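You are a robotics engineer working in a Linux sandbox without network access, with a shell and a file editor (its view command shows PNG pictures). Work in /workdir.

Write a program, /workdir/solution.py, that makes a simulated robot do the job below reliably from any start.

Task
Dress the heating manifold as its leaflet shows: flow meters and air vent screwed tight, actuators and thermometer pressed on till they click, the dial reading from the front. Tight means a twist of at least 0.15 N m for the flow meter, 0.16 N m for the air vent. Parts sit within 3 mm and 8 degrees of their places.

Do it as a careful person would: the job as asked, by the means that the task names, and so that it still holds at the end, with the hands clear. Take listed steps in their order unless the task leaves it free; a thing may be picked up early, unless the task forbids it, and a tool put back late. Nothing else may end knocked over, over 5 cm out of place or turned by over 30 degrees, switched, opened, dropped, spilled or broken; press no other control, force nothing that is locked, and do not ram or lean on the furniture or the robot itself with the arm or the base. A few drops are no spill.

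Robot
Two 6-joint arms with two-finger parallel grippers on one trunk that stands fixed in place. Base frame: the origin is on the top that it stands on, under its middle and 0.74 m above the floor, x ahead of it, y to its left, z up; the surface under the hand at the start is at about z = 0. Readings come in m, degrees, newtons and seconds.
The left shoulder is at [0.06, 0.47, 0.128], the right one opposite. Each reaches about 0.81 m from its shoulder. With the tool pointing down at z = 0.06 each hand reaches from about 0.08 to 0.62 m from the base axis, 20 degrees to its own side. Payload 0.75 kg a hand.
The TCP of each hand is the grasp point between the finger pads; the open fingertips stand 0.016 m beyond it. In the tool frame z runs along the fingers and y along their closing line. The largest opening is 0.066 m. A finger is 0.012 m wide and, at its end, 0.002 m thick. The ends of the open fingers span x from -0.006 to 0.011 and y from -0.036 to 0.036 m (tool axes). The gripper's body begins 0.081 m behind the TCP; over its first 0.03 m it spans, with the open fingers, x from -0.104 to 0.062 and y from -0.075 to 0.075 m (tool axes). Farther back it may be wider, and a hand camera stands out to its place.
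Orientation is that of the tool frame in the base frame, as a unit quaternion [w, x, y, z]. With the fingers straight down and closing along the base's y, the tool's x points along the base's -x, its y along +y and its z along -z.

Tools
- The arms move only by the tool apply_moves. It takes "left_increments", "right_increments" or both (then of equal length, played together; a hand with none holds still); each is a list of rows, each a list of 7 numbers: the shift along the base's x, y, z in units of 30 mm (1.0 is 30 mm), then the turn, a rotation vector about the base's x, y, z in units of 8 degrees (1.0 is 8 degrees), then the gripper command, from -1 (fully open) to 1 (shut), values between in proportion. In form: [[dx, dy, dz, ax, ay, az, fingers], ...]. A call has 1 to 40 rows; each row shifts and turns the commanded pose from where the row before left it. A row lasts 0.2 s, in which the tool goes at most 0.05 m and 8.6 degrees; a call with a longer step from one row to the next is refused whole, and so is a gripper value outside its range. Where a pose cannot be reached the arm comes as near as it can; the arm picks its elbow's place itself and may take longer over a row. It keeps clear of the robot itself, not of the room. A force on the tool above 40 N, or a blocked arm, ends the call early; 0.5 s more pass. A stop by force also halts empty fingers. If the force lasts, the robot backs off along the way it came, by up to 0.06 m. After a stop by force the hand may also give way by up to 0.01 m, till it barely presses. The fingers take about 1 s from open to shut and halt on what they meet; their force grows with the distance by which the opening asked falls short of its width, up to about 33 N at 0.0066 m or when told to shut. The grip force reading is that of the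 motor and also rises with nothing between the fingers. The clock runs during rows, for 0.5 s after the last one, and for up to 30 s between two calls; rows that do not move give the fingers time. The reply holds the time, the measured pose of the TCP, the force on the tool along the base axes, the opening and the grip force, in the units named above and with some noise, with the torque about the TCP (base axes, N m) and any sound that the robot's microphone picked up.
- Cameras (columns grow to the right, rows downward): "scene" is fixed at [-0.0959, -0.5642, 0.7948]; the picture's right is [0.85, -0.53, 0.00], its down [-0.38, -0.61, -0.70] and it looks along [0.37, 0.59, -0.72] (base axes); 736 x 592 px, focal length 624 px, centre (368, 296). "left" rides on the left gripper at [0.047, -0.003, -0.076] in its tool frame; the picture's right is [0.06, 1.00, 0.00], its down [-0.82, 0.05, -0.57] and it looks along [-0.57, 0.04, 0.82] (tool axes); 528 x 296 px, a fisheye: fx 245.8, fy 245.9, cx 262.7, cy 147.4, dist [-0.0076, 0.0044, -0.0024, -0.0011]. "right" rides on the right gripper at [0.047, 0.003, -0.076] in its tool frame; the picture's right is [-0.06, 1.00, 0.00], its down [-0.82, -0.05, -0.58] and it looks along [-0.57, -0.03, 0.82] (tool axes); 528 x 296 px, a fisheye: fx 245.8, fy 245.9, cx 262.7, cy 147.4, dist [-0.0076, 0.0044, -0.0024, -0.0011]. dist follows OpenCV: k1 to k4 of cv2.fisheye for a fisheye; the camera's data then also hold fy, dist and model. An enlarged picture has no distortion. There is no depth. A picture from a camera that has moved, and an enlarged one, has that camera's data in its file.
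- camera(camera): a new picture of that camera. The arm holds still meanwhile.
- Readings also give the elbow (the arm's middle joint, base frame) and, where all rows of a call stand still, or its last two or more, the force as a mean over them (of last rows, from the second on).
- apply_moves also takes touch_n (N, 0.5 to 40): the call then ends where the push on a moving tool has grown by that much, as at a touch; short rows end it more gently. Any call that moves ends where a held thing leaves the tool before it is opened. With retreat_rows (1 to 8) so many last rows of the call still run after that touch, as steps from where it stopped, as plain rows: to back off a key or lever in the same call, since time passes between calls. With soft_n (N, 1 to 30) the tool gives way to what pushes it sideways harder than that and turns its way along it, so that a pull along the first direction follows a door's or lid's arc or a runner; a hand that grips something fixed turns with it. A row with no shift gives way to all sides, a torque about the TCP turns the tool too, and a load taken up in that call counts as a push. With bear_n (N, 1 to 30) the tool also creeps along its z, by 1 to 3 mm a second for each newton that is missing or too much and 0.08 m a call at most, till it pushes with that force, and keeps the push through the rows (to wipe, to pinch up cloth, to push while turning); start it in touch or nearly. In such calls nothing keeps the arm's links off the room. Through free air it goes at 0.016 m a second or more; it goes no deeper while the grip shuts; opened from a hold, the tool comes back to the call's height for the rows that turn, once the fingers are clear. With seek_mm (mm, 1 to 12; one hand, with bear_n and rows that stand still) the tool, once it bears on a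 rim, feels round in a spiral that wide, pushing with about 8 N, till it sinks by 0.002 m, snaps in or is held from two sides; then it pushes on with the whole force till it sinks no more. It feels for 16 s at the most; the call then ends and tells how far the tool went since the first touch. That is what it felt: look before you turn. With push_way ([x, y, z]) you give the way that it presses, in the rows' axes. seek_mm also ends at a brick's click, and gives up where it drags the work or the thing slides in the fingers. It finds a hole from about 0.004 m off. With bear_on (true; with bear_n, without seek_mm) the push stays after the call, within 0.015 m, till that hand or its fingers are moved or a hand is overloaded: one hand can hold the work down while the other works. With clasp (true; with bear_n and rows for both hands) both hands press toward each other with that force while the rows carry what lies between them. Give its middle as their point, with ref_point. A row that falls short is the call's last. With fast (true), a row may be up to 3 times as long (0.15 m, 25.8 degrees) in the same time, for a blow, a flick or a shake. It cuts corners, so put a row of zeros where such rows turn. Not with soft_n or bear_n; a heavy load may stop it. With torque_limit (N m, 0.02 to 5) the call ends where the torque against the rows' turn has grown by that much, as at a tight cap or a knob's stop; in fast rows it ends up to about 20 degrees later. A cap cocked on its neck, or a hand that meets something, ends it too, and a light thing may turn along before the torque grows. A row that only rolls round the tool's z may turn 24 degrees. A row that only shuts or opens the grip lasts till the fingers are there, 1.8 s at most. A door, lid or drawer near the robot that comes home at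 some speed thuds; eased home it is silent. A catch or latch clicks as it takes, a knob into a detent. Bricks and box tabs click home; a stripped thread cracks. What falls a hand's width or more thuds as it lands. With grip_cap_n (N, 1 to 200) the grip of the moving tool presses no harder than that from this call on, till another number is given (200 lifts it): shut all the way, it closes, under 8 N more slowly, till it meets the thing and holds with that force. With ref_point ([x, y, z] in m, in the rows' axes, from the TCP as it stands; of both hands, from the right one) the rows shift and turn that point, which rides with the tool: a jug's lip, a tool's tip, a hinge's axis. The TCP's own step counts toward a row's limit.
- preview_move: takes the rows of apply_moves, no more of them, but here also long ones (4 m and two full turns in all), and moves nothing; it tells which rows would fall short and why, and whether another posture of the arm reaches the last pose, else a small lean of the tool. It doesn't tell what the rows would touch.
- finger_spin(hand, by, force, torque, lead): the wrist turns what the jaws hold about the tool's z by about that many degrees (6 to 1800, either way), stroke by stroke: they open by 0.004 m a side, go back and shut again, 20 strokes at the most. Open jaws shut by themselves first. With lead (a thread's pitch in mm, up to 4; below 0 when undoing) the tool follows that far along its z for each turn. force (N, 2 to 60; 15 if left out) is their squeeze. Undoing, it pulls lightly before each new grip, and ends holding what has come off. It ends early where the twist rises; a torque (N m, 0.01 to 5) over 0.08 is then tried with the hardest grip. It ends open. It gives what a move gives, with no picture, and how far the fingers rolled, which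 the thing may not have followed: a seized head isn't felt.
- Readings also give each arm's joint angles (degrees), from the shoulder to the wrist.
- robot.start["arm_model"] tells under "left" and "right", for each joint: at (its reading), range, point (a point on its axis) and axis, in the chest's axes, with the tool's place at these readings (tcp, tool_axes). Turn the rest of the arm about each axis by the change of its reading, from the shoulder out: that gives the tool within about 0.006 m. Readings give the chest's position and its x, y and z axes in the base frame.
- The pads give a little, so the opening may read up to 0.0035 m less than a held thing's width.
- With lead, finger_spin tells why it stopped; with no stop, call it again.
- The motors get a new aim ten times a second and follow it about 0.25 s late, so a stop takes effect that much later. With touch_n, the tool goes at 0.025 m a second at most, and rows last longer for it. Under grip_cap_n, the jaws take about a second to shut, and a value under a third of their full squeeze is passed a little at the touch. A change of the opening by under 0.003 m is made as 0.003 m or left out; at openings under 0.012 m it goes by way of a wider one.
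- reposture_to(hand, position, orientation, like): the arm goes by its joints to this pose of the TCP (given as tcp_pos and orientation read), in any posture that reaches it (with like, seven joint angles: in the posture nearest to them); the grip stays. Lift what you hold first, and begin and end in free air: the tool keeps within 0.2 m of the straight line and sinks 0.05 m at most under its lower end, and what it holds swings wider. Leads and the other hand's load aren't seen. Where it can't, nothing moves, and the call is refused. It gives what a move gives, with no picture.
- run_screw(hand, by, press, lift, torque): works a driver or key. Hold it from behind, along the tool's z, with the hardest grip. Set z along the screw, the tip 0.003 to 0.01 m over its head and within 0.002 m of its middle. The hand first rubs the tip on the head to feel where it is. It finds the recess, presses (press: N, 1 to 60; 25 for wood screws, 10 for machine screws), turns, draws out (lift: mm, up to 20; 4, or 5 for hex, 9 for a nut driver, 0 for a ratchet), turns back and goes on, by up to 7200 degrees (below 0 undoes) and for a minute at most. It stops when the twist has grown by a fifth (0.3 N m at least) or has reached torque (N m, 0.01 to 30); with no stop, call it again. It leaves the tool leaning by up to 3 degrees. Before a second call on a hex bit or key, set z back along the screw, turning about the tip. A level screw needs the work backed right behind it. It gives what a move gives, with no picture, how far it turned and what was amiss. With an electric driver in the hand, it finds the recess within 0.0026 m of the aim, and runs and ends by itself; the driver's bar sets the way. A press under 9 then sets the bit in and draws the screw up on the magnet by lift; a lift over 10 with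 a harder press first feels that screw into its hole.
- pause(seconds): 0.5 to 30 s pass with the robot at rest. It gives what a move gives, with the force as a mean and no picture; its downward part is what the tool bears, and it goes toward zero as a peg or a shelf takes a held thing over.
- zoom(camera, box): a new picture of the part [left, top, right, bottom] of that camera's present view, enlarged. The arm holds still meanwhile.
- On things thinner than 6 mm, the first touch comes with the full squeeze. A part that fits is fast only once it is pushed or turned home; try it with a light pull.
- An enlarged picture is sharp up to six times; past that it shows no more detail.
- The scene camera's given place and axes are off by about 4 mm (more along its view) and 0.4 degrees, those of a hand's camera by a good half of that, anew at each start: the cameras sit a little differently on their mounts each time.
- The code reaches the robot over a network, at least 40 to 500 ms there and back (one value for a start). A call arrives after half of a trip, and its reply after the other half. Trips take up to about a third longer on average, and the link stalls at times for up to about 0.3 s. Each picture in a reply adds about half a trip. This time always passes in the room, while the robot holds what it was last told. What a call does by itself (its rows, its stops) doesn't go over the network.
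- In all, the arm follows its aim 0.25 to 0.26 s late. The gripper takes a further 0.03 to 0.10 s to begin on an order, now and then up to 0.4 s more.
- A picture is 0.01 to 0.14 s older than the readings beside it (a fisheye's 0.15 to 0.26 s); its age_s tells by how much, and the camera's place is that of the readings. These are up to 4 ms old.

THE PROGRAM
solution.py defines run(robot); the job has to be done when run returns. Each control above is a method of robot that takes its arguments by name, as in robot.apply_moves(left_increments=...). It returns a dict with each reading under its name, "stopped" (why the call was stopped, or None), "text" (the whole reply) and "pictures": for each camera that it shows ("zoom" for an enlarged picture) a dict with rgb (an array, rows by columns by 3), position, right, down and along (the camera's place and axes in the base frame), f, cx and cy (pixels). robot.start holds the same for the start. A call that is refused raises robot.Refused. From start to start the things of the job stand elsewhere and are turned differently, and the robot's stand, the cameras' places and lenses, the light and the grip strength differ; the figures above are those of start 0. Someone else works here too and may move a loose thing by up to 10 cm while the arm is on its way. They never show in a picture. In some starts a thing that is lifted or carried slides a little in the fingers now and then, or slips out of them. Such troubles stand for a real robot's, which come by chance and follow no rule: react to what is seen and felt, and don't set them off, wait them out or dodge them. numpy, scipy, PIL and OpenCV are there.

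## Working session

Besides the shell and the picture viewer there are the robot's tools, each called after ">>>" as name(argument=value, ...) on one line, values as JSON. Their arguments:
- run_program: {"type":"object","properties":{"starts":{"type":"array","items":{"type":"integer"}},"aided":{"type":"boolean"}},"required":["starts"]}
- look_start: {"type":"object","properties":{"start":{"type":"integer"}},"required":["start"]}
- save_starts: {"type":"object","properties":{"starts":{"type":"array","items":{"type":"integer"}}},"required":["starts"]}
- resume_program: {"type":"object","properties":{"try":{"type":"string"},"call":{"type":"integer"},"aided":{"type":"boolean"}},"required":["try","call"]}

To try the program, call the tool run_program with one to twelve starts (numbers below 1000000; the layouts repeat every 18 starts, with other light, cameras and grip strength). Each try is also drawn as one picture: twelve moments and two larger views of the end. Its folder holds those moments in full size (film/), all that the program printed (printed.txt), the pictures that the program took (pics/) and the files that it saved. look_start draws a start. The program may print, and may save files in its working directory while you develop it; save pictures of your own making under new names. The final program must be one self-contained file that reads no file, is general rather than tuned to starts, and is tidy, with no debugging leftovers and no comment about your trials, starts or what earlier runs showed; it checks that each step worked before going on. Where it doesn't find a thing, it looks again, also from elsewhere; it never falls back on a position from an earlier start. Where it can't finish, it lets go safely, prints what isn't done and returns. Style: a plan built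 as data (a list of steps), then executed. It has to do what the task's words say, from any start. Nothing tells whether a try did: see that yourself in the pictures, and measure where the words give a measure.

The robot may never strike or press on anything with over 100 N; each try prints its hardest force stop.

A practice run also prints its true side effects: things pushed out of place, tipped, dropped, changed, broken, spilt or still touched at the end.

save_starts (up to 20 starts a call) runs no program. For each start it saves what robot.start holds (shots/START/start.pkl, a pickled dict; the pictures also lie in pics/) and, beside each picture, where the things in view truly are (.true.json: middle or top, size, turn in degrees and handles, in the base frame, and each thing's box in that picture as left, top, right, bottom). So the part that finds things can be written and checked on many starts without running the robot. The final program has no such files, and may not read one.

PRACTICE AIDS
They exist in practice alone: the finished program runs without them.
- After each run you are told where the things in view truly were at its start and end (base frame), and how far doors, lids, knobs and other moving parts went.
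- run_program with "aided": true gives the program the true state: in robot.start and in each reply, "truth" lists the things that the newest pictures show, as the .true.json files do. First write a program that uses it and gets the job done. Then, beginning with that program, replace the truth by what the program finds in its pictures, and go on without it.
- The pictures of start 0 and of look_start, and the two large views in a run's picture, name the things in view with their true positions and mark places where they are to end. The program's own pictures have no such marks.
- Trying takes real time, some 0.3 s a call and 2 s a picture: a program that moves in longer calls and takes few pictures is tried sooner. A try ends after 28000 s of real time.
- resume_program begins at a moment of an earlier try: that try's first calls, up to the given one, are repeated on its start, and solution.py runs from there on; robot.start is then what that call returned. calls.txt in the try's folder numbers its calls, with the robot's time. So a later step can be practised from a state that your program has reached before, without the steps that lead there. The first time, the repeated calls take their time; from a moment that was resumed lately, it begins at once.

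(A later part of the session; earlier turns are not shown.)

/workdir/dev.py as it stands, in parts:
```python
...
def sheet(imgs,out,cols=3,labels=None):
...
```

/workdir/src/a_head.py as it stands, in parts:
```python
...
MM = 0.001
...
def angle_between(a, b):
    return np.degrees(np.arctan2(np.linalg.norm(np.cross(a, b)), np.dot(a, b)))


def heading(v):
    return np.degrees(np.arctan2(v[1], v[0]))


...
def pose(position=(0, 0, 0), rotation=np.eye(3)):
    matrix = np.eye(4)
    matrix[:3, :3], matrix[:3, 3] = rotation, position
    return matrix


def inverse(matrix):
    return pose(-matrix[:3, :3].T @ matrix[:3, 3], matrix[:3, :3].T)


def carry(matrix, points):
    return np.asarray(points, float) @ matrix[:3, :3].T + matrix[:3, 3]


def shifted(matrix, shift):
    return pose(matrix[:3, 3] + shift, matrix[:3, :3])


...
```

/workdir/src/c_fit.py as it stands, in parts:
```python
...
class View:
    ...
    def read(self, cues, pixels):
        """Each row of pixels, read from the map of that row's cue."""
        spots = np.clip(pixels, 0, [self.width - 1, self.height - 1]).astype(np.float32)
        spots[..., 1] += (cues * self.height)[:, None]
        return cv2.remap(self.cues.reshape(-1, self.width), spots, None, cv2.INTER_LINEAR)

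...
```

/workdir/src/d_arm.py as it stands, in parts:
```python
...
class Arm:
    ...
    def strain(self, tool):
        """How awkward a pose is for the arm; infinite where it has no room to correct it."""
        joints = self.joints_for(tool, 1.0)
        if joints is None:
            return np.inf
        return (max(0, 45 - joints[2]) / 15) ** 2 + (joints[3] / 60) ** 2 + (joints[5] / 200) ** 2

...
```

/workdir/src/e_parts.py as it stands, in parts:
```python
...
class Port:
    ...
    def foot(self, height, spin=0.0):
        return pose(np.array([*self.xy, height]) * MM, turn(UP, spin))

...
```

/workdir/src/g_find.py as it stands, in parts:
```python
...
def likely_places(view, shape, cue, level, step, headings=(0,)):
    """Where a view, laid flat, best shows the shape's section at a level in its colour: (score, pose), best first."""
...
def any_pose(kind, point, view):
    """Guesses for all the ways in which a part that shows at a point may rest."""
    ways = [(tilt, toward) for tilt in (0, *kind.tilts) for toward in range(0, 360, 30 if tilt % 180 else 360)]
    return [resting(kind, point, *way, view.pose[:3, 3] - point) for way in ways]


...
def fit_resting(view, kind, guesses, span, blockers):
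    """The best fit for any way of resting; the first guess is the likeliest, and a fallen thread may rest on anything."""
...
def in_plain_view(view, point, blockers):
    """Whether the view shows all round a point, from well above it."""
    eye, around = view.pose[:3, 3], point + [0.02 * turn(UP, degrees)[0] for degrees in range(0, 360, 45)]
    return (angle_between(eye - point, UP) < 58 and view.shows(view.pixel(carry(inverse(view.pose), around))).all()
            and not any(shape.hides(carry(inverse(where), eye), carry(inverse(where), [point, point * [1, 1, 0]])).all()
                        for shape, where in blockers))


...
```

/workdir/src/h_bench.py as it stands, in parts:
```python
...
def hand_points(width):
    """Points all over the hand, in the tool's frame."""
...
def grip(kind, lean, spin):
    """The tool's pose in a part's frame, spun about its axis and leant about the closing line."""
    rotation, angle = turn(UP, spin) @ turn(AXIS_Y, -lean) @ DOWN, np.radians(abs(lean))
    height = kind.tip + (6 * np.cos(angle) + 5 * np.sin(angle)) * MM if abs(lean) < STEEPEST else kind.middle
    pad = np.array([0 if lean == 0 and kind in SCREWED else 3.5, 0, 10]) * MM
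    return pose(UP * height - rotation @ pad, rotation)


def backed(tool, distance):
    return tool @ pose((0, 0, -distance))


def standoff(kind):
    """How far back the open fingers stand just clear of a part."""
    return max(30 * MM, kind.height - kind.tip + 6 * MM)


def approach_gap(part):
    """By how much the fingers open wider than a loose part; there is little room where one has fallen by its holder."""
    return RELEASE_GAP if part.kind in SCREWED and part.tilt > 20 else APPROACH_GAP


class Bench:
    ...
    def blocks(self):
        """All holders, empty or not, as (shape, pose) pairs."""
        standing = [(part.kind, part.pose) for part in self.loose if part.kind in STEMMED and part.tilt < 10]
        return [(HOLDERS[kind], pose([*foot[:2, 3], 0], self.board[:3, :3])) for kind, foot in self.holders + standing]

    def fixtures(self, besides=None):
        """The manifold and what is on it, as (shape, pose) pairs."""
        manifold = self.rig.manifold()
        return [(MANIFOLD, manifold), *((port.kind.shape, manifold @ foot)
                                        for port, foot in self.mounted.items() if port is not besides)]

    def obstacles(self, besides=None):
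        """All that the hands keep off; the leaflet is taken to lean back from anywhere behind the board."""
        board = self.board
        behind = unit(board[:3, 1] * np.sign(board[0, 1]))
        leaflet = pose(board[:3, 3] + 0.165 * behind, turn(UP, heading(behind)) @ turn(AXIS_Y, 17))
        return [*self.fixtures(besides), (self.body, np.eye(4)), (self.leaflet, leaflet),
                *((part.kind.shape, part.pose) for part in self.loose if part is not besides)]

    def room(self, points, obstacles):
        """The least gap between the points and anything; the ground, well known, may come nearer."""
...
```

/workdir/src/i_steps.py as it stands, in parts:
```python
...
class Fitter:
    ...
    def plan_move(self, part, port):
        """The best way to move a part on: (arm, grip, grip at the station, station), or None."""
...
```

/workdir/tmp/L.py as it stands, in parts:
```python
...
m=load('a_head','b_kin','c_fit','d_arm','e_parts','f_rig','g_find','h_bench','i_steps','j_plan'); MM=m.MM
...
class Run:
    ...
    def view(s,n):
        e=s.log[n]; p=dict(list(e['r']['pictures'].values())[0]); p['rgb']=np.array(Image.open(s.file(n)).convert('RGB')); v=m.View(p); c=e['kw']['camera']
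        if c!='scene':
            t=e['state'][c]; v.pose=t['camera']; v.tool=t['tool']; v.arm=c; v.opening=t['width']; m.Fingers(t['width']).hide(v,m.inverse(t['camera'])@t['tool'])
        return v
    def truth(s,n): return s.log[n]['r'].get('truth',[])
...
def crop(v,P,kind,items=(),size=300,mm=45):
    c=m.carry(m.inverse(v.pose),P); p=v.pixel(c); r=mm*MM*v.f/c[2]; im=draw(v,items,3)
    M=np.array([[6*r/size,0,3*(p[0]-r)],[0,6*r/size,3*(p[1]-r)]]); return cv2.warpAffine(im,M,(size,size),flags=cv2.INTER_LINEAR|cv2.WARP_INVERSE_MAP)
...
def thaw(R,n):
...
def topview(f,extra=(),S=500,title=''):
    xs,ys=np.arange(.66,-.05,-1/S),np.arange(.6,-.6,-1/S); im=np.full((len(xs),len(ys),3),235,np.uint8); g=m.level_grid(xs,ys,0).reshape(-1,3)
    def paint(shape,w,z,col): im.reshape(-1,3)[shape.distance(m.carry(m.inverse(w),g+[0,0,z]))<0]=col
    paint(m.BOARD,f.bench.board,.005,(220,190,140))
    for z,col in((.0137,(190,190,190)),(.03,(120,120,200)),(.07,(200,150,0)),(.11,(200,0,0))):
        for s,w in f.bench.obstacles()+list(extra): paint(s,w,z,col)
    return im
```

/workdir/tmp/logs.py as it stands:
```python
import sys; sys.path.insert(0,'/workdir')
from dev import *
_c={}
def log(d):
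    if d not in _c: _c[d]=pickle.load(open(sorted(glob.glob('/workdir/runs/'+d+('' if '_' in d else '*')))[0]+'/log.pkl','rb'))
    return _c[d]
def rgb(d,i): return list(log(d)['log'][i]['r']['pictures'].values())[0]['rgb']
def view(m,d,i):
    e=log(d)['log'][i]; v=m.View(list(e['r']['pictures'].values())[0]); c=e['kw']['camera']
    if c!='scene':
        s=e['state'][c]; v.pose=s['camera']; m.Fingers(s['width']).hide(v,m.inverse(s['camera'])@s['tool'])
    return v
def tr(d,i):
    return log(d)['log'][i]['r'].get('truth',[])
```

```bash
cd /workdir/tmp && export OMP_NUM_THREADS=1 && time timeout 550 python3 fake.py 3 7 2 9; cat d8.py; cat L.py
```

```text
3: 21s flo3:r24 (l0 310) flo2:r24 (l0 310) flo1:r16 (l0 310) airt:r40 (l0 310) ada3:l8 ada2:l0 ada1:l32 act3:l48>up act3:l16 act2:l48>up act2:l8 act1:l48>up act1:l0 ther:r16
7: 21s flo1:r16 (l8 130) flo2:r8 (r8 140) flo3:r0 (r0 310) airt:r0 (r0 310) ada3:l16 ada2:l0 ada1:l8 act3:l16 act2:l0 act1:l48>up act1:l0 ther:r0
2: 20s flo3:r24 (l0 310) flo2:r24 (l0 310) flo1:r16 (l0 310) airt:r32 (l8 130) ada3:l8 ada2:l16 ada1:l0 act3:l8 act2:l8 act1:l48>up act1:l0 ther:r16
9: 22s flo1:r0 (r0 310) flo2:r0 (r0 310) flo3:r0 (r0 310) airt:r0 (r0 310) ada1:l8 ada2:l0 ada3:l0 act1:l8 act2:l8 act3:l48>up act3:l0 ther:r0
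from L import *
from multiprocessing import Pool
import collections
def one(a):
    d,step,seed=a; R=Run(d); rng=np.random.default_rng(seed)
    ns=[(int(l.split()[0]),l.split('set in the ')[1].strip()) for l in open(R.dir+'/trace.txt') if '===== set in the '+step in l]; n,name=ns[seed%len(ns)]
    f=thaw(R,n); b=f.bench; port=next(p for p in (*m.BOSSES,m.END_BOSS,m.POCKET) if p.name==name); K=port.kind
    ps=b.handiest(K)
    if not ps: return None
    p=ps[0]; b.loose.remove(p); b.note_holder(K,p.pose); c=p.pose[:3,3]
    for _ in range(500):
        h=rng.uniform(0,360); tilt=K.tilts[int(rng.random()<.4 and K is not m.THERMOMETER)]; r=rng.uniform(.025,.08)
        if tilt>100: h=h//90*90+m.heading(b.board[:3,0])+rng.uniform(-30,30)
        P=m.resting(K,c+r*m.turn(m.UP,h)[:,0],tilt,h+(rng.uniform(-15,15) if tilt>100 else rng.choice([0,0,180])+rng.uniform(-60,60)))
        pts=m.carry(P,m.part_points(K)); g=min(s.distance(m.carry(m.inverse(w),pts)).min() for s,w in b.obstacles()+b.blocks())
        if g>0 and (tilt<100 or g<.004): break
    part=m.Part(K,P); b.loose.append(part); out=f'{d[-2:]} t{tilt} {(part.middle[:2]*1000).round()}: '; t0=time.process_time()
    for k in range(5):
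        mv=f.plan_move(part,port)
        if not mv: return False,out+'NONE takes %d'%sum(len(b.grips(a,K,part.pose,.025,m.approach_gap(part),part)) for a in f.rig.arms),time.process_time()-t0
        arm,here,there,st=mv; out+=f"{arm.name[0]}{m.angle_between(here[:3,2],-m.UP):.0f}>{'port' if st.port else 'stood' if st.foot[2,2]>.9 else 'laid'} "
        if st.port: return True,out,time.process_time()-t0
        part.pose=st.foot
    return False,out+'LOOP',time.process_time()-t0
A=[(os.path.basename(d),sys.argv[1],100*i+k) for i,d in enumerate(sorted(glob.glob('/workdir/runs/029_start*'))) for k in range(int(sys.argv[2]))]
res=[r for r in Pool(2).map(one,A) if r]
print(sum(r[0] for r in res),len(res),np.mean([r[2] for r in res]),collections.Counter(' '.join(x.split('>')[-1] for x in r[1].split(': ')[1].split()) for r in res))
for r in res:
    if not r[0] or len(sys.argv)>3: print(r[1])
import sys; sys.path.insert(0,'/workdir')
from dev import *
np.set_printoptions(suppress=True, precision=1, linewidth=220)
m=load('a_head','b_kin','c_fit','d_arm','e_parts','f_rig','g_find','h_bench','i_steps','j_plan'); MM=m.MM
KN={k.name:k for k in m.KINDS}
class Run:
    def __init__(s,d):
        s.dir=sorted(glob.glob('/workdir/runs/'+d+'*'))[0]; s.L=pickle.load(open(s.dir+'/log.pkl','rb')); s.log={e['n']:e for e in s.L['log']}
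        s.files=sorted([f for f in glob.glob(s.dir+'/pics/*.png') if not os.path.basename(f).startswith('000_')],key=lambda f:int(os.path.basename(f).split('_')[0]))
    def file(s,n):
        ns=[k for k,e in s.log.items() if e['r']['pictures']]; p=list(s.log[n]['r']['pictures'].values())[0]
        c=[(abs(i-ns.index(n)),f) for i,f in enumerate(s.files) if abs(i-ns.index(n))<3 or len(s.files)>len(ns)+3]
        for _,f in sorted(c):
            j=json.load(open(f[:-4]+'.json'))
            if np.allclose(j['position'],p['position'],atol=1e-6) and j['age_s']==p['age_s']: return f
    def view(s,n):
        e=s.log[n]; p=dict(list(e['r']['pictures'].values())[0]); p['rgb']=np.array(Image.open(s.file(n)).convert('RGB')); v=m.View(p); c=e['kw']['camera']
        if c!='scene':
            t=e['state'][c]; v.pose=t['camera']; v.tool=t['tool']; v.arm=c; v.opening=t['width']; m.Fingers(t['width']).hide(v,m.inverse(t['camera'])@t['tool'])
        return v
    def truth(s,n): return s.log[n]['r'].get('truth',[])
    def blockers(s,f): return [(m.MANIFOLD if k=='manifold' else KN[k].shape,w) for k,w in f['blockers']]
    def drawn(s,n,scale=1):
        v=s.view(n); fits=s.log[n].get('fits',[])
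        return draw(v,[(KN[f['kind']].shape,m.inverse(f['eye'])@f['pose'],[(a,m.inverse(f['eye'])@w) for a,w in s.blockers(f)]) for f in fits],scale)
    def moves(s,a,b,arm):
        for n in range(a,b+1):
            e=s.log[n]; t=e['state'][arm]; r=e['r']
            if arm+'_tcp_pos' in r: print(n,r['time_s'],e['call'][:5],len(e['kw'].get(arm+'_increments',[])),'read',np.array(r[arm+'_tcp_pos'])*1000,'tool',t['tool'][:3,3]*1000,'roll %.1f'%t['joints'][5],'F',np.array(r[arm+'_wrist_force']),'tw %.2f w %.1f'%(t['twist'],t['width']*1000),'STOP' if r['stopped'] else '')
if __name__=='__main__':
    R=Run(sys.argv[1]); ns=[int(a) for a in sys.argv[2:]]
    sheet([R.drawn(n) for n in ns],'/workdir/tmp/o.png',min(3,len(ns)),ns)
def crop(v,P,kind,items=(),size=300,mm=45):
    c=m.carry(m.inverse(v.pose),P); p=v.pixel(c); r=mm*MM*v.f/c[2]; im=draw(v,items,3)
    M=np.array([[6*r/size,0,3*(p[0]-r)],[0,6*r/size,3*(p[1]-r)]]); return cv2.warpAffine(im,M,(size,size),flags=cv2.INTER_LINEAR|cv2.WARP_INVERSE_MAP)
def crops(cases,cols=5,size=300,mm=45):
    ims=[];lab=[]
    for d,n,k in cases:
        R=RUNS.setdefault(d,None) or RUNS.__setitem__(d,Run(d)) or RUNS[d]; v=R.view(n); f=[f for f in R.log[n].get('fits',[]) if k in f['kind']]
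        if f:
            f=f[-1]; K=KN[f['kind']]; v.pose=f['eye']; ims.append(crop(v,m.carry(f['pose'],m.UP*K.middle),K,[(K.shape,m.inverse(f['eye'])@f['pose'],[(a,m.inverse(f['eye'])@w) for a,w in R.blockers(f)])],size,mm))
        else:
            t=min([t for t in R.truth(n) if k in t['name']],key=lambda t:np.linalg.norm((t['centre']-v.tool[:3,3])[:2])); ims.append(crop(v,t['centre'],None,[],size,mm))
        lab.append(f'{d[-7:]} {n}')
    sheet(ims,'/workdir/tmp/o.png',cols,lab)
RUNS={}
def cview(c):
    p=dict(c['pic']); p['rgb']=np.array(Image.open(c['file']).convert('RGB')); v=m.View(p); t=c['state']; v.pose=c['f']['eye']; v.tool=t['tool']
    m.Fingers(t['width']).hide(v,m.inverse(t['camera'])@t['tool']); return v
def cblock(c): return [(m.MANIFOLD if k=='manifold' else KN[k].shape,w) for k,w in c['f']['blockers']]
def cases(kind): return [c for c in pickle.load(open('/workdir/tmp/cases.pkl','rb')) if kind in c['kind']]
def thaw(R,n):
    import io
    k=max(x for x in R.L['snaps'] if x<=n); done,data=R.L['snaps'][k]
    d={x.name+"#k":x for x in m.KINDS}; d.update({p.name+"#p":p for p in (*m.BOSSES,m.END_BOSS,*m.VALVES,*m.COLLARS,m.POCKET)})
    d.update({a:v for a,v in vars(m).items() if isinstance(v,type)}); d['robot']=None
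    class U(pickle.Unpickler):
        def persistent_load(s,key): return d[key]
    f=U(io.BytesIO(data)).load()
    for a in f.rig.arms: a.errors=f.rig.state[f.rig.slots[a]]
    for k,v in vars(m.Bench(f.rig)).items():
        if isinstance(v,m.Shape) or not hasattr(f.bench,k): setattr(f.bench,k,v)
    return f
def topview(f,extra=(),S=500,title=''):
    xs,ys=np.arange(.66,-.05,-1/S),np.arange(.6,-.6,-1/S); im=np.full((len(xs),len(ys),3),235,np.uint8); g=m.level_grid(xs,ys,0).reshape(-1,3)
    def paint(shape,w,z,col): im.reshape(-1,3)[shape.distance(m.carry(m.inverse(w),g+[0,0,z]))<0]=col
    paint(m.BOARD,f.bench.board,.005,(220,190,140))
    for z,col in((.0137,(190,190,190)),(.03,(120,120,200)),(.07,(200,150,0)),(.11,(200,0,0))):
        for s,w in f.bench.obstacles()+list(extra): paint(s,w,z,col)
    return im
real	0m43.792s
user	1m21.435s
sys	0m0.186s
```

```bash
cd /workdir/tmp && cat d9.py d10.py
```

```text
from L import *
import collections
d=sys.argv[1]; step=sys.argv[2]; R=Run(d)
n,name=[(int(l.split()[0]),l.split('set in the ')[1].strip()) for l in open(R.dir+'/trace.txt') if '===== set in the '+step in l][0]
f=thaw(R,n); b=f.bench; port=next(p for p in (*m.BOSSES,m.END_BOSS,m.POCKET) if p.name==name); K=port.kind
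p=b.handiest(K)[0]; b.loose.remove(p); b.note_holder(K,p.pose); c=p.pose[:3,3]
part=m.Part(K,m.resting(K,c+[-.06,0,0],90,180)); b.loose.append(part)
cnt=lambda g:dict(collections.Counter(k[0] for k in g))
print('holder',c*1000,'spots',(np.array(b.free_spots(part)[:10])[:,:2]*1000).round().tolist())
for st in f.stations(part,port):
    print('port' if st.port else 'holder' if st.depth else 'laid',st.foot[:3,3]*1000,'head %.0f'%m.heading(st.foot[:3,2]))
    for arm in f.rig.arms: 
        g=cnt(b.grips(arm,K,st.foot,st.depth+m.HOVER,m.RELEASE_GAP if st.depth else m.APPROACH_GAP,part))
        if g: print('   ',arm.name,g)
from L import *
ims=[]
for d in ('029_start51','029_start53','029_start46','029_start48'):
    R=Run(d); n=[int(l.split()[0]) for l in open(R.dir+'/trace.txt') if '===== set in the flow' in l][1]
    f=thaw(R,n); b=f.bench; K=m.FLOW_METER; p=b.handiest(K)[0]; b.loose.remove(p); b.note_holder(K,p.pose); part=m.Part(K,p.pose)
    im=topview(f,b.blocks()); 
    for s in b.free_spots(part):
        c=max(len(b.grips(a,K,m.resting(K,s,90,t),.025,m.APPROACH_GAP,part,m.RIGHTING)) for a in f.rig.arms for t in range(0,360,45))
        cv2.circle(im,(int((.6-s[1])*500),int((.66-s[0])*500)),3,(0,160,0) if c>2 else (255,140,0) if c else (0,0,0),-1)
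    ims.append(im)
sheet(ims,'o.png',2)
b.loose=[]; b.mounted={}; b.fixtures=lambda besides=None:[]; b.leaflet.solids[0][0]=9; a=f.rig.right
for K in (m.FLOW_METER,m.VENT):
  for r in np.arange(.2,.56,.04):
    s=a.shoulder*[1,1,0]+r*m.turn(m.UP,35)[:,0]; print(K.name,'%.2f'%r,[len(b.grips(a,K,m.resting(K,s,90,35+t),.025,m.APPROACH_GAP,None,m.RIGHTING)) for t in range(0,360,20)])
```

```bash
cd /workdir/tmp; for s in 81 84 87; do echo == $s; grep -n -E "PRACTICE|plan_move|<flow meter.*tilt (8|9|1[0-9][0-9])" /workdir/runs/032_start$s/trace.txt | cut -c1-170 | head -12; done
```

```text
== 81
62:  43    151   plan_move -> right lean 0 to [383.3 -88.1  95.6]/0 port
66:  46    170     fit <flow meter [ 385.9 -315.8   22.1] tilt 90 sup 0.00 ev 0 err [ 10.4  -0.8 -26.9] truetilt 0> moved [ 0.  0. -0.]
67:  46    170     fit <flow meter [ 382.8 -318.3   33.8] tilt 117 sup 0.00 ev 0 err [  6.5  -3.3 -18.6] truetilt 0> moved [ 0.  0. -0.]
69:  53    184   PRACTICE DROP
76:                      <flow meter [ 312.5 -288.7   22.8] tilt 86 sup 0.81 ev 118 err [-1.6 -5.   1.3] truetilt 90>
77:  59    194   plan_move -> right lean 0 to [383.3 -88.1  95.6]/0 port
81:  62    213     fit <flow meter [ 387.5 -260.9   22.1] tilt 90 sup 0.00 ev 0 err [ 12.   -5.9 -26.9] truetilt 0> moved [ 0.  0. -0.]
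82:  62    213     fit <flow meter [ 383.7 -259.7   33.8] tilt 117 sup 0.00 ev 0 err [  7.4  -4.7 -18.6] truetilt 0> moved [ 0. -0. -0.]
84:  69    228   PRACTICE DROP
88:                      <flow meter [ 340.1 -271.7   28.8] tilt 109 sup 0.87 ev 110 err [-0.2 -5.5  4.4] truetilt 95>
89:                      <flow meter [ 310.4 -286.3   22.4] tilt 94 sup 0.88 ev 94 err [-1.9 -4.  -0.2] truetilt 90>
90:  75    238   plan_move -> None
== 84
56:  40    139   plan_move -> right lean 24 to [377.8  59.8  95.6]/0 port
60:  43    155     fit <flow meter [ 399.2 -271.9   22.1] tilt 90 sup 0.00 ev 0 err [ 11.7  18.1 -26.9] truetilt 0> moved [-0.  0. -0.]
61:  43    155     fit <flow meter [ 398.7 -282.3   33.8] tilt 117 sup 0.00 ev 0 err [ 10.4   7.7 -18.6] truetilt 0> moved [ 0.  0. -0.]
63:  50    168   PRACTICE DROP
69:                      <flow meter [ 328.2 -268.9   25.2] tilt 95 sup 0.86 ev 119 err [3.7 0.6 2.6] truetilt 90>
70:  56    178   plan_move -> right lean 24 to [377.8  59.8  95.6]/0 port
74:  59    199     fit <flow meter [ 406.1 -365.5   22.1] tilt 90 sup 0.00 ev 0 err [ 18.6 -15.5 -26.9] truetilt 0> moved [ 0. -0. -0.]
75:  59    199     fit <flow meter [ 398.  -351.    41.2] tilt 115 sup 0.54 ev 11 err [  6.6  -6.8 -11. ] truetilt 0> moved [-3.2  5.3  7.3]
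77:  67    214   PRACTICE DROP
82:                      <flow meter [ 364.6 -349.6   36.8] tilt 119 sup 0.78 ev 105 err [3.1 0.  2.1] truetilt 119>
83:                      <flow meter [ 397.  -190.3   30.8] tilt 95 sup 0.81 ev 94 err [  4.5 -11.7  -1.9] truetilt 108>
84:  73    227   plan_move -> right lean 105 to [ 229.3 -353.    22.1]/90 depth 0.0
== 87
72:  55    201   plan_move -> right lean 16 to [368.3  47.4  95.6]/0 port
76:  58    215     fit <flow meter [ 383.9 -232.8   22.1] tilt 90 sup 0.00 ev 0 err [ 15.4   9.2 -26.9] truetilt 0> moved [-0.  0. -0.]
77:  58    215     fit <flow meter [ 381.6 -240.2   33.8] tilt 117 sup 0.00 ev 0 err [ 12.3   1.8 -18.6] truetilt 0> moved [ 0.  0. -0.]
79:  65    229   PRACTICE DROP
84:                      <flow meter [ 308.6 -257.6   23.5] tilt 87 sup 0.83 ev 108 err [ 3.4 -3.   1.9] truetilt 90>
85:  71    238   plan_move -> right lean 16 to [368.3  47.4  95.6]/0 port
89:  74    254     fit <flow meter [ 371.4 -314.7   22.1] tilt 90 sup 0.00 ev 0 err [  3.9 -12.7 -26.9] truetilt 0> moved [ 0. -0. -0.]
90:  74    254     fit <flow meter [ 376.5 -306.    38.7] tilt 114 sup 0.52 ev 6 err [ -1.7 -10.1 -13.3] truetilt 0> moved [1.1 2.4 4.8]
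92:  81    267   PRACTICE DROP
98:                      <flow meter [ 309.3 -258.2   23. ] tilt 88 sup 0.76 ev 95 err [ 4.1 -3.6  1.3] truetilt 90>
99:  87    280   plan_move -> right lean 32 to [368.3  47.4  95.6]/0 port
103:  90    300     fit <flow meter [ 392.2 -381.8   22.1] tilt 90 sup 0.00 ev 0 err [ 25.7 -18.8 -26.9] truetilt 0> moved [ 0. -0. -0.]
```

```bash
cd /workdir/tmp && export OMP_NUM_THREADS=1 && cat > d11.py <<'E'
"""why is there no move for a fallen part?"""
from L import *
import collections
def lastsnap(R,word):
    ns=[int(l.split()[0]) for l in open(R.dir+'/trace.txt') if word in l]; return ns
ims=[]
for d in sys.argv[1:]:
    R=Run(d); L=open(R.dir+'/trace.txt').read().split('\n')
    i=next(i for i,l in enumerate(L) if 'plan_move -> None' in l); n=int(L[i].split()[0])
    name=[l.split('===== set in the ')[1].strip() for l in L[:i] if '===== set in the' in l][-1]
    nxt=min(k for k in R.L['snaps'] if k>n) ; f=thaw(R,nxt); b=f.bench
    port=next(p for p in (*m.BOSSES,m.END_BOSS,m.POCKET) if p.name==name); K=port.kind
    print(d,name,n,nxt,[(p.kind.name[:4],(p.middle*1000).round().tolist(),round(p.tilt)) for p in b.loose if p.kind in m.STEMMED])
    for p in b.loose:
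        if p.kind is K and p.tilt>20:
            obs=b.obstacles(p); blk=b.blocks(); res=[]
            for arm in f.rig.arms:
                for lean,spin in m.product(m.LEANS,m.SPINS):
                    tool=p.pose@m.grip(K,lean,spin); tools=[tool,m.backed(tool,m.standoff(K)/2),m.backed(tool,m.standoff(K)),m.shifted(tool,m.LIFT*m.UP)]
                    if m.angle_between(tool[:3,2],-m.UP)>m.STEEPEST or max(arm.strain(t) for t in tools)==np.inf: continue
                    pts=np.vstack([m.carry(t,m.hand_points(K.width+m.approach_gap(p))) for t in tools])
                    res.append((round(b.room(pts,obs+blk)/MM,1),round(b.room(pts,obs)/MM,1),round(b.room(pts,[])/MM,1),arm.name,lean,spin))
            print('  ',(p.middle*1000).round(),round(p.tilt),'head',round(m.heading(p.pose[:3,2]))); [print('      ',r) for r in sorted(res,reverse=True)[:4]]
            mv=f.plan_move(p,port); print('   move',mv and (mv[0].name,mv[3].foot[:3,3]))
    ims.append(topview(f,b.blocks()))
sheet(ims,'o.png',2)
E
timeout 500 python3 d11.py 032_start81 032_start84 032_start87 032_start79
```

```text
032_start81 flow meter 1 75 97 [('dial', [269.0, -357.0, 40.0], 0), ('air ', [269.0, -266.0, 51.0], 1), ('flow', [340.0, -272.0, 29.0], 109), ('flow', [310.0, -286.0, 22.0], 94)]
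   [ 340. -272.   29.] 109 head 118
       (np.float64(-1.4), np.float64(-1.4), np.float64(26.9), 'right', -75, 195)
       (np.float64(-1.5), np.float64(-1.5), np.float64(30.1), 'right', -105, 195)
       (np.float64(-1.7), np.float64(-1.7), np.float64(30.0), 'right', 105, 15)
       (np.float64(-1.8), np.float64(-1.7), np.float64(27.5), 'right', 135, 15)
   move None
   [ 310. -286.   22.] 94 head -116
       (np.float64(-2.0), np.float64(4.5), np.float64(6.9), 'right', -60, 165)
       (np.float64(-2.0), np.float64(-1.8), np.float64(9.8), 'right', 90, 345)
       (np.float64(-2.1), np.float64(-1.6), np.float64(9.9), 'right', -90, 165)
       (np.float64(-2.2), np.float64(4.4), np.float64(6.7), 'right', 60, 345)
   move NoneTraceback (most recent call last):
  File "/workdir/tmp/d11.py", line 11, in <module>
    nxt=min(k for k in R.L['snaps'] if k>n) ; f=thaw(R,nxt); b=f.bench
ValueError: min() iterable argument is empty
```

```bash
cd /workdir/tmp && for s in 73 76 89 82; do echo == $s; n=$(grep -n "===== set in the thermometer" /workdir/runs/032_start$s/trace.txt | cut -d: -f1); tail -n +$n /workdir/runs/032_start$s/trace.txt | grep -E "PRACTICE|plan_move|<dial|SETBACK|=====" | grep -v " fit " | sed -E 's/ +/ /g' | cut -c1-150 | head -14; done
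```

```text
== 73
 244 642 ===== set in the thermometer
 244 642 inspect (<dial thermometer [ 267.5 -350.9 42.5] tilt 1 sup 0.85 ev 297 err [ 0.5 -1.1 1.3] truetilt 0 dyaw -0.6>)
 <dial thermometer [ 266.6 -351.6 45.6] tilt 4 sup 1.00 ev 185 err [-0.7 -2.3 4.4] truetilt 0 dyaw -0.6>
 247 649 plan_move -> right lean 0 to [ 267.9 -144.8 99.5]/0 port
 247 649 take (right, <dial thermometer [ 266.6 -351.6 45.6] tilt 4 sup 1.00 ev 185 err [-0.7 -2.3 4.4] truetilt 0 dyaw -0.6>, [-2.5 2.5 37. ]/180)
 257 674 PRACTICE DROP
 260 678 inspect (<dial thermometer [ 269.1 -347.6 42. ] tilt 0 sup 1.00 ev inf err [2.1 2.4 0.8] truetilt 0 dyaw 82.0>)
 <dial thermometer [384.1 190.1 43.1] tilt 0 sup 0.81 ev 116 err [ 64.1 542.1 5.9] truetilt 180 dyaw -139.1>
 266 693 inspect (<dial thermometer [384.1 190.1 43.1] tilt 0 sup 0.81 ev 116 err [ 64.1 542.1 5.9] truetilt 180 dyaw -139.1>)
 <dial thermometer [ 320.3 -352.9 14.1] tilt 178 sup 0.90 ev 105 err [ 0.2 -1.2 -0.7] truetilt 180 dyaw -78.0>
 277 744 inspect (<dial thermometer [ 320.3 -352.9 14.1] tilt 178 sup 0.90 ev 105 err [ 0.2 -1.2 -0.7] truetilt 180 dyaw -78.0>)
 <dial thermometer [ 319.9 -353.4 14.3] tilt 178 sup 0.94 ev 166 err [-0.4 -1.8 -0.4] truetilt 180 dyaw -80.3>
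 280 763 plan_move -> None
 329 993 inspect (<dial thermometer [ 319.9 -353.4 14.3] tilt 178 sup 0.94 ev 166 err [-0.4 -1.8 -0.4] truetilt 180 dyaw -80.3>)
== 76
 214 564 ===== set in the thermometer
 214 564 inspect (<dial thermometer [ 279.5 -335.7 39.3] tilt 27 sup 0.77 ev 135 err [ 4.4 -6.7 -0.8] truetilt 0 dyaw -2.9>)
 <dial thermometer [ 279.2 -333.4 44. ] tilt 2 sup 1.00 ev 180 err [3.2 0.3 2.8] truetilt 0 dyaw 0.1>
 217 571 plan_move -> right lean 0 to [ 274.8 -126.7 99.5]/0 port
 217 571 take (right, <dial thermometer [ 279.2 -333.4 44. ] tilt 2 sup 1.00 ev 180 err [3.2 0.3 2.8] truetilt 0 dyaw 0.1>, [-2.5 2.5 37. ]/180)
 227 594 PRACTICE DROP
 230 599 inspect (<dial thermometer [ 284.7 -333.8 42. ] tilt 0 sup 1.00 ev inf err [8.7 0.2 0.8] truetilt 0 dyaw 91.0>)
== 89
 255 685 ===== set in the thermometer
 255 685 inspect (<dial thermometer [ 263.3 -319.6 49.2] tilt 3 sup 0.73 ev 256 err [-2.5 0.9 7.9] truetilt 4 dyaw -0.6>)
 <dial thermometer [ 265.1 -320.6 45.1] tilt 1 sup 0.99 ev 219 err [-1.1 0.4 3.9] truetilt 4 dyaw 0.3>
 258 693 plan_move -> right lean 0 to [ 281.2 -122.5 99.5]/0 port
 258 693 take (right, <dial thermometer [ 265.1 -320.6 45.1] tilt 1 sup 0.99 ev 219 err [-1.1 0.4 3.9] truetilt 4 dyaw 0.3>, [-3.4 0.9 37. ]/180)
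 271 723 PRACTICE DROP
 274 727 inspect (<dial thermometer [ 275.3 -317.2 42. ] tilt 0 sup 1.00 ev inf err [9.3 3.8 0.8] truetilt 4 dyaw 132.0>)
== 82
 218 596 ===== set in the thermometer
 218 596 inspect (<dial thermometer [ 287.5 -440.1 46.8] tilt 1 sup 0.93 ev 256 err [2.5 3.2 5.6] truetilt 0 dyaw -0.6>)
 <dial thermometer [ 286.6 -443.5 42.9] tilt 1 sup 0.99 ev 197 err [ 1.4 -0.4 1.6] truetilt 0 dyaw -0.4>
 221 604 plan_move -> right lean 0 to [ 284.4 -236.5 99.5]/0 port
 221 604 take (right, <dial thermometer [ 286.6 -443.5 42.9] tilt 1 sup 0.99 ev 197 err [ 1.4 -0.4 1.6] truetilt 0 dyaw -0.4>, [-1.7 3. 37. ]/180)
 231 630 PRACTICE DROP
 234 634 inspect (<dial thermometer [ 292.9 -446. 42. ] tilt 0 sup 1.00 ev inf err [ 7.9 -3. 0.8] truetilt 0 dyaw 90.0>)
 <dial thermometer [ 302.4 -205.1 32.4] tilt 87 sup 0.91 ev 101 err [ 6.2 198.2 -0.2] truetilt 157 dyaw -24.0>
 240 655 inspect (<dial thermometer [ 302.4 -205.1 32.4] tilt 87 sup 0.91 ev 101 err [ 6.2 198.2 -0.2] truetilt 157 dyaw -24.0>)
 <dial thermometer [232.8 532.6 29.8] tilt 51 sup 0.77 ev 108 err [-47.6 942.1 -9.2] truetilt 157 dyaw -153.8>
 288 890 inspect (<dial thermometer [232.8 532.6 29.8] tilt 51 sup 0.77 ev 108 err [-47.6 942.1 -9.2] truetilt 157 dyaw -153.8>)
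```

```bash
cd /workdir/tmp && export OMP_NUM_THREADS=1 && cat > d12.py <<'E'
"""upside-down thermometers: patch score and fit in each view that shows them"""
from L import *
from multiprocessing import Pool
K=m.THERMOMETER
def one(d):
    R=Run(d); L=open(R.dir+'/trace.txt').read().split('\n'); n0=max(int(l.split()[0]) for l in L if 'PRACTICE' in l); out=[]; ims=[]
    f=thaw(R,n0); fx=f.bench.fixtures()
    for n in [k for k,e in R.log.items() if k>n0 and e['r']['pictures']][:16]:
        ts=[t for t in R.truth(n) if 'thermo' in t['name']]
        if not ts: continue
        t=ts[0]; v=R.view(n); c=np.array(t['centre']); mid=c+[0,0,-.011]
        if not m.in_plain_view(v,mid,fx): continue
        pl=[(s,p[:3,3]+m.UP*K.middle) for s,p in m.likely_places(v,K.shape,K.colour,K.middle,2*MM)]
        near=[(i,s,p) for i,(s,p) in enumerate(pl) if np.linalg.norm((p-c)[:2])<.03]
        p0=near[0][2] if near else mid
        part=m.fit_resting(v,K,m.any_pose(K,p0,v),17*MM,fx)
        out.append(f"{d[-2:]} {n} dist {np.linalg.norm(v.pose[:3,3]-c):.2f} patch {[(i,round(float(s),2)) for i,s,_ in near]} tilt {part.tilt:.0f}/{t['tilt']:.0f} sup {part.support:.2f} ev {part.evidence:.0f}")
        if len(ims)<4: ims.append(crop(v,c,K,[(K.shape,m.inverse(v.pose)@part.pose,[])],250,40))
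    return out,ims
res=Pool(2).map(one,['032_start73','032_start76','032_start89','032_start82'])
for o,_ in res: print('\n'.join(o))
sheet([i for _,ims in res for i in ims],'o.png',4)
E
timeout 500 python3 d12.py
```

```text
73 263 dist 0.24 patch [(0, 1.01)] tilt 179/180 sup 0.73 ev 60
73 274 dist 0.34 patch [(0, 1.12)] tilt 179/180 sup 0.70 ev 52
73 277 dist 0.32 patch [(0, 0.98)] tilt 178/180 sup 0.90 ev 105
73 280 dist 0.20 patch [(0, 0.97)] tilt 179/180 sup 0.91 ev 115
73 300 dist 0.36 patch [(0, 1.01)] tilt 179/180 sup 0.65 ev 41
73 309 dist 0.39 patch [(2, 0.99)] tilt 1/180 sup 0.62 ev 44
76 233 dist 0.24 patch [(1, 1.0)] tilt 179/180 sup 0.83 ev 95
76 239 dist 0.33 patch [(0, 1.08)] tilt 180/180 sup 0.73 ev 61
76 242 dist 0.33 patch [(0, 1.01)] tilt 179/180 sup 0.58 ev 22
76 262 dist 0.39 patch [(0, 0.82)] tilt 180/180 sup 0.74 ev 51
76 271 dist 0.37 patch [(1, 0.99)] tilt 179/180 sup 0.70 ev 55
76 275 dist 0.60 patch [(3, 0.78)] tilt 180/180 sup 0.72 ev 73
89 277 dist 0.24 patch [(0, 1.15)] tilt 179/180 sup 0.80 ev 87
89 283 dist 0.33 patch [(0, 1.28)] tilt 179/180 sup 0.85 ev 93
89 306 dist 0.34 patch [(0, 0.98)] tilt 179/180 sup 0.80 ev 87
89 315 dist 0.34 patch [(1, 1.06)] tilt 180/180 sup 0.73 ev 58
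82 237 dist 0.23 patch [(0, 1.3)] tilt 180/157 sup 0.64 ev 41
82 243 dist 0.32 patch [(2, 0.82)] tilt 179/157 sup 0.57 ev 19
82 246 dist 0.34 patch [(2, 0.87)] tilt 179/157 sup 0.58 ev 23
82 249 dist 0.30 patch [(0, 1.03)] tilt 177/157 sup 0.76 ev 67
82 269 dist 0.33 patch [(0, 1.12)] tilt 180/157 sup 0.65 ev 43
```

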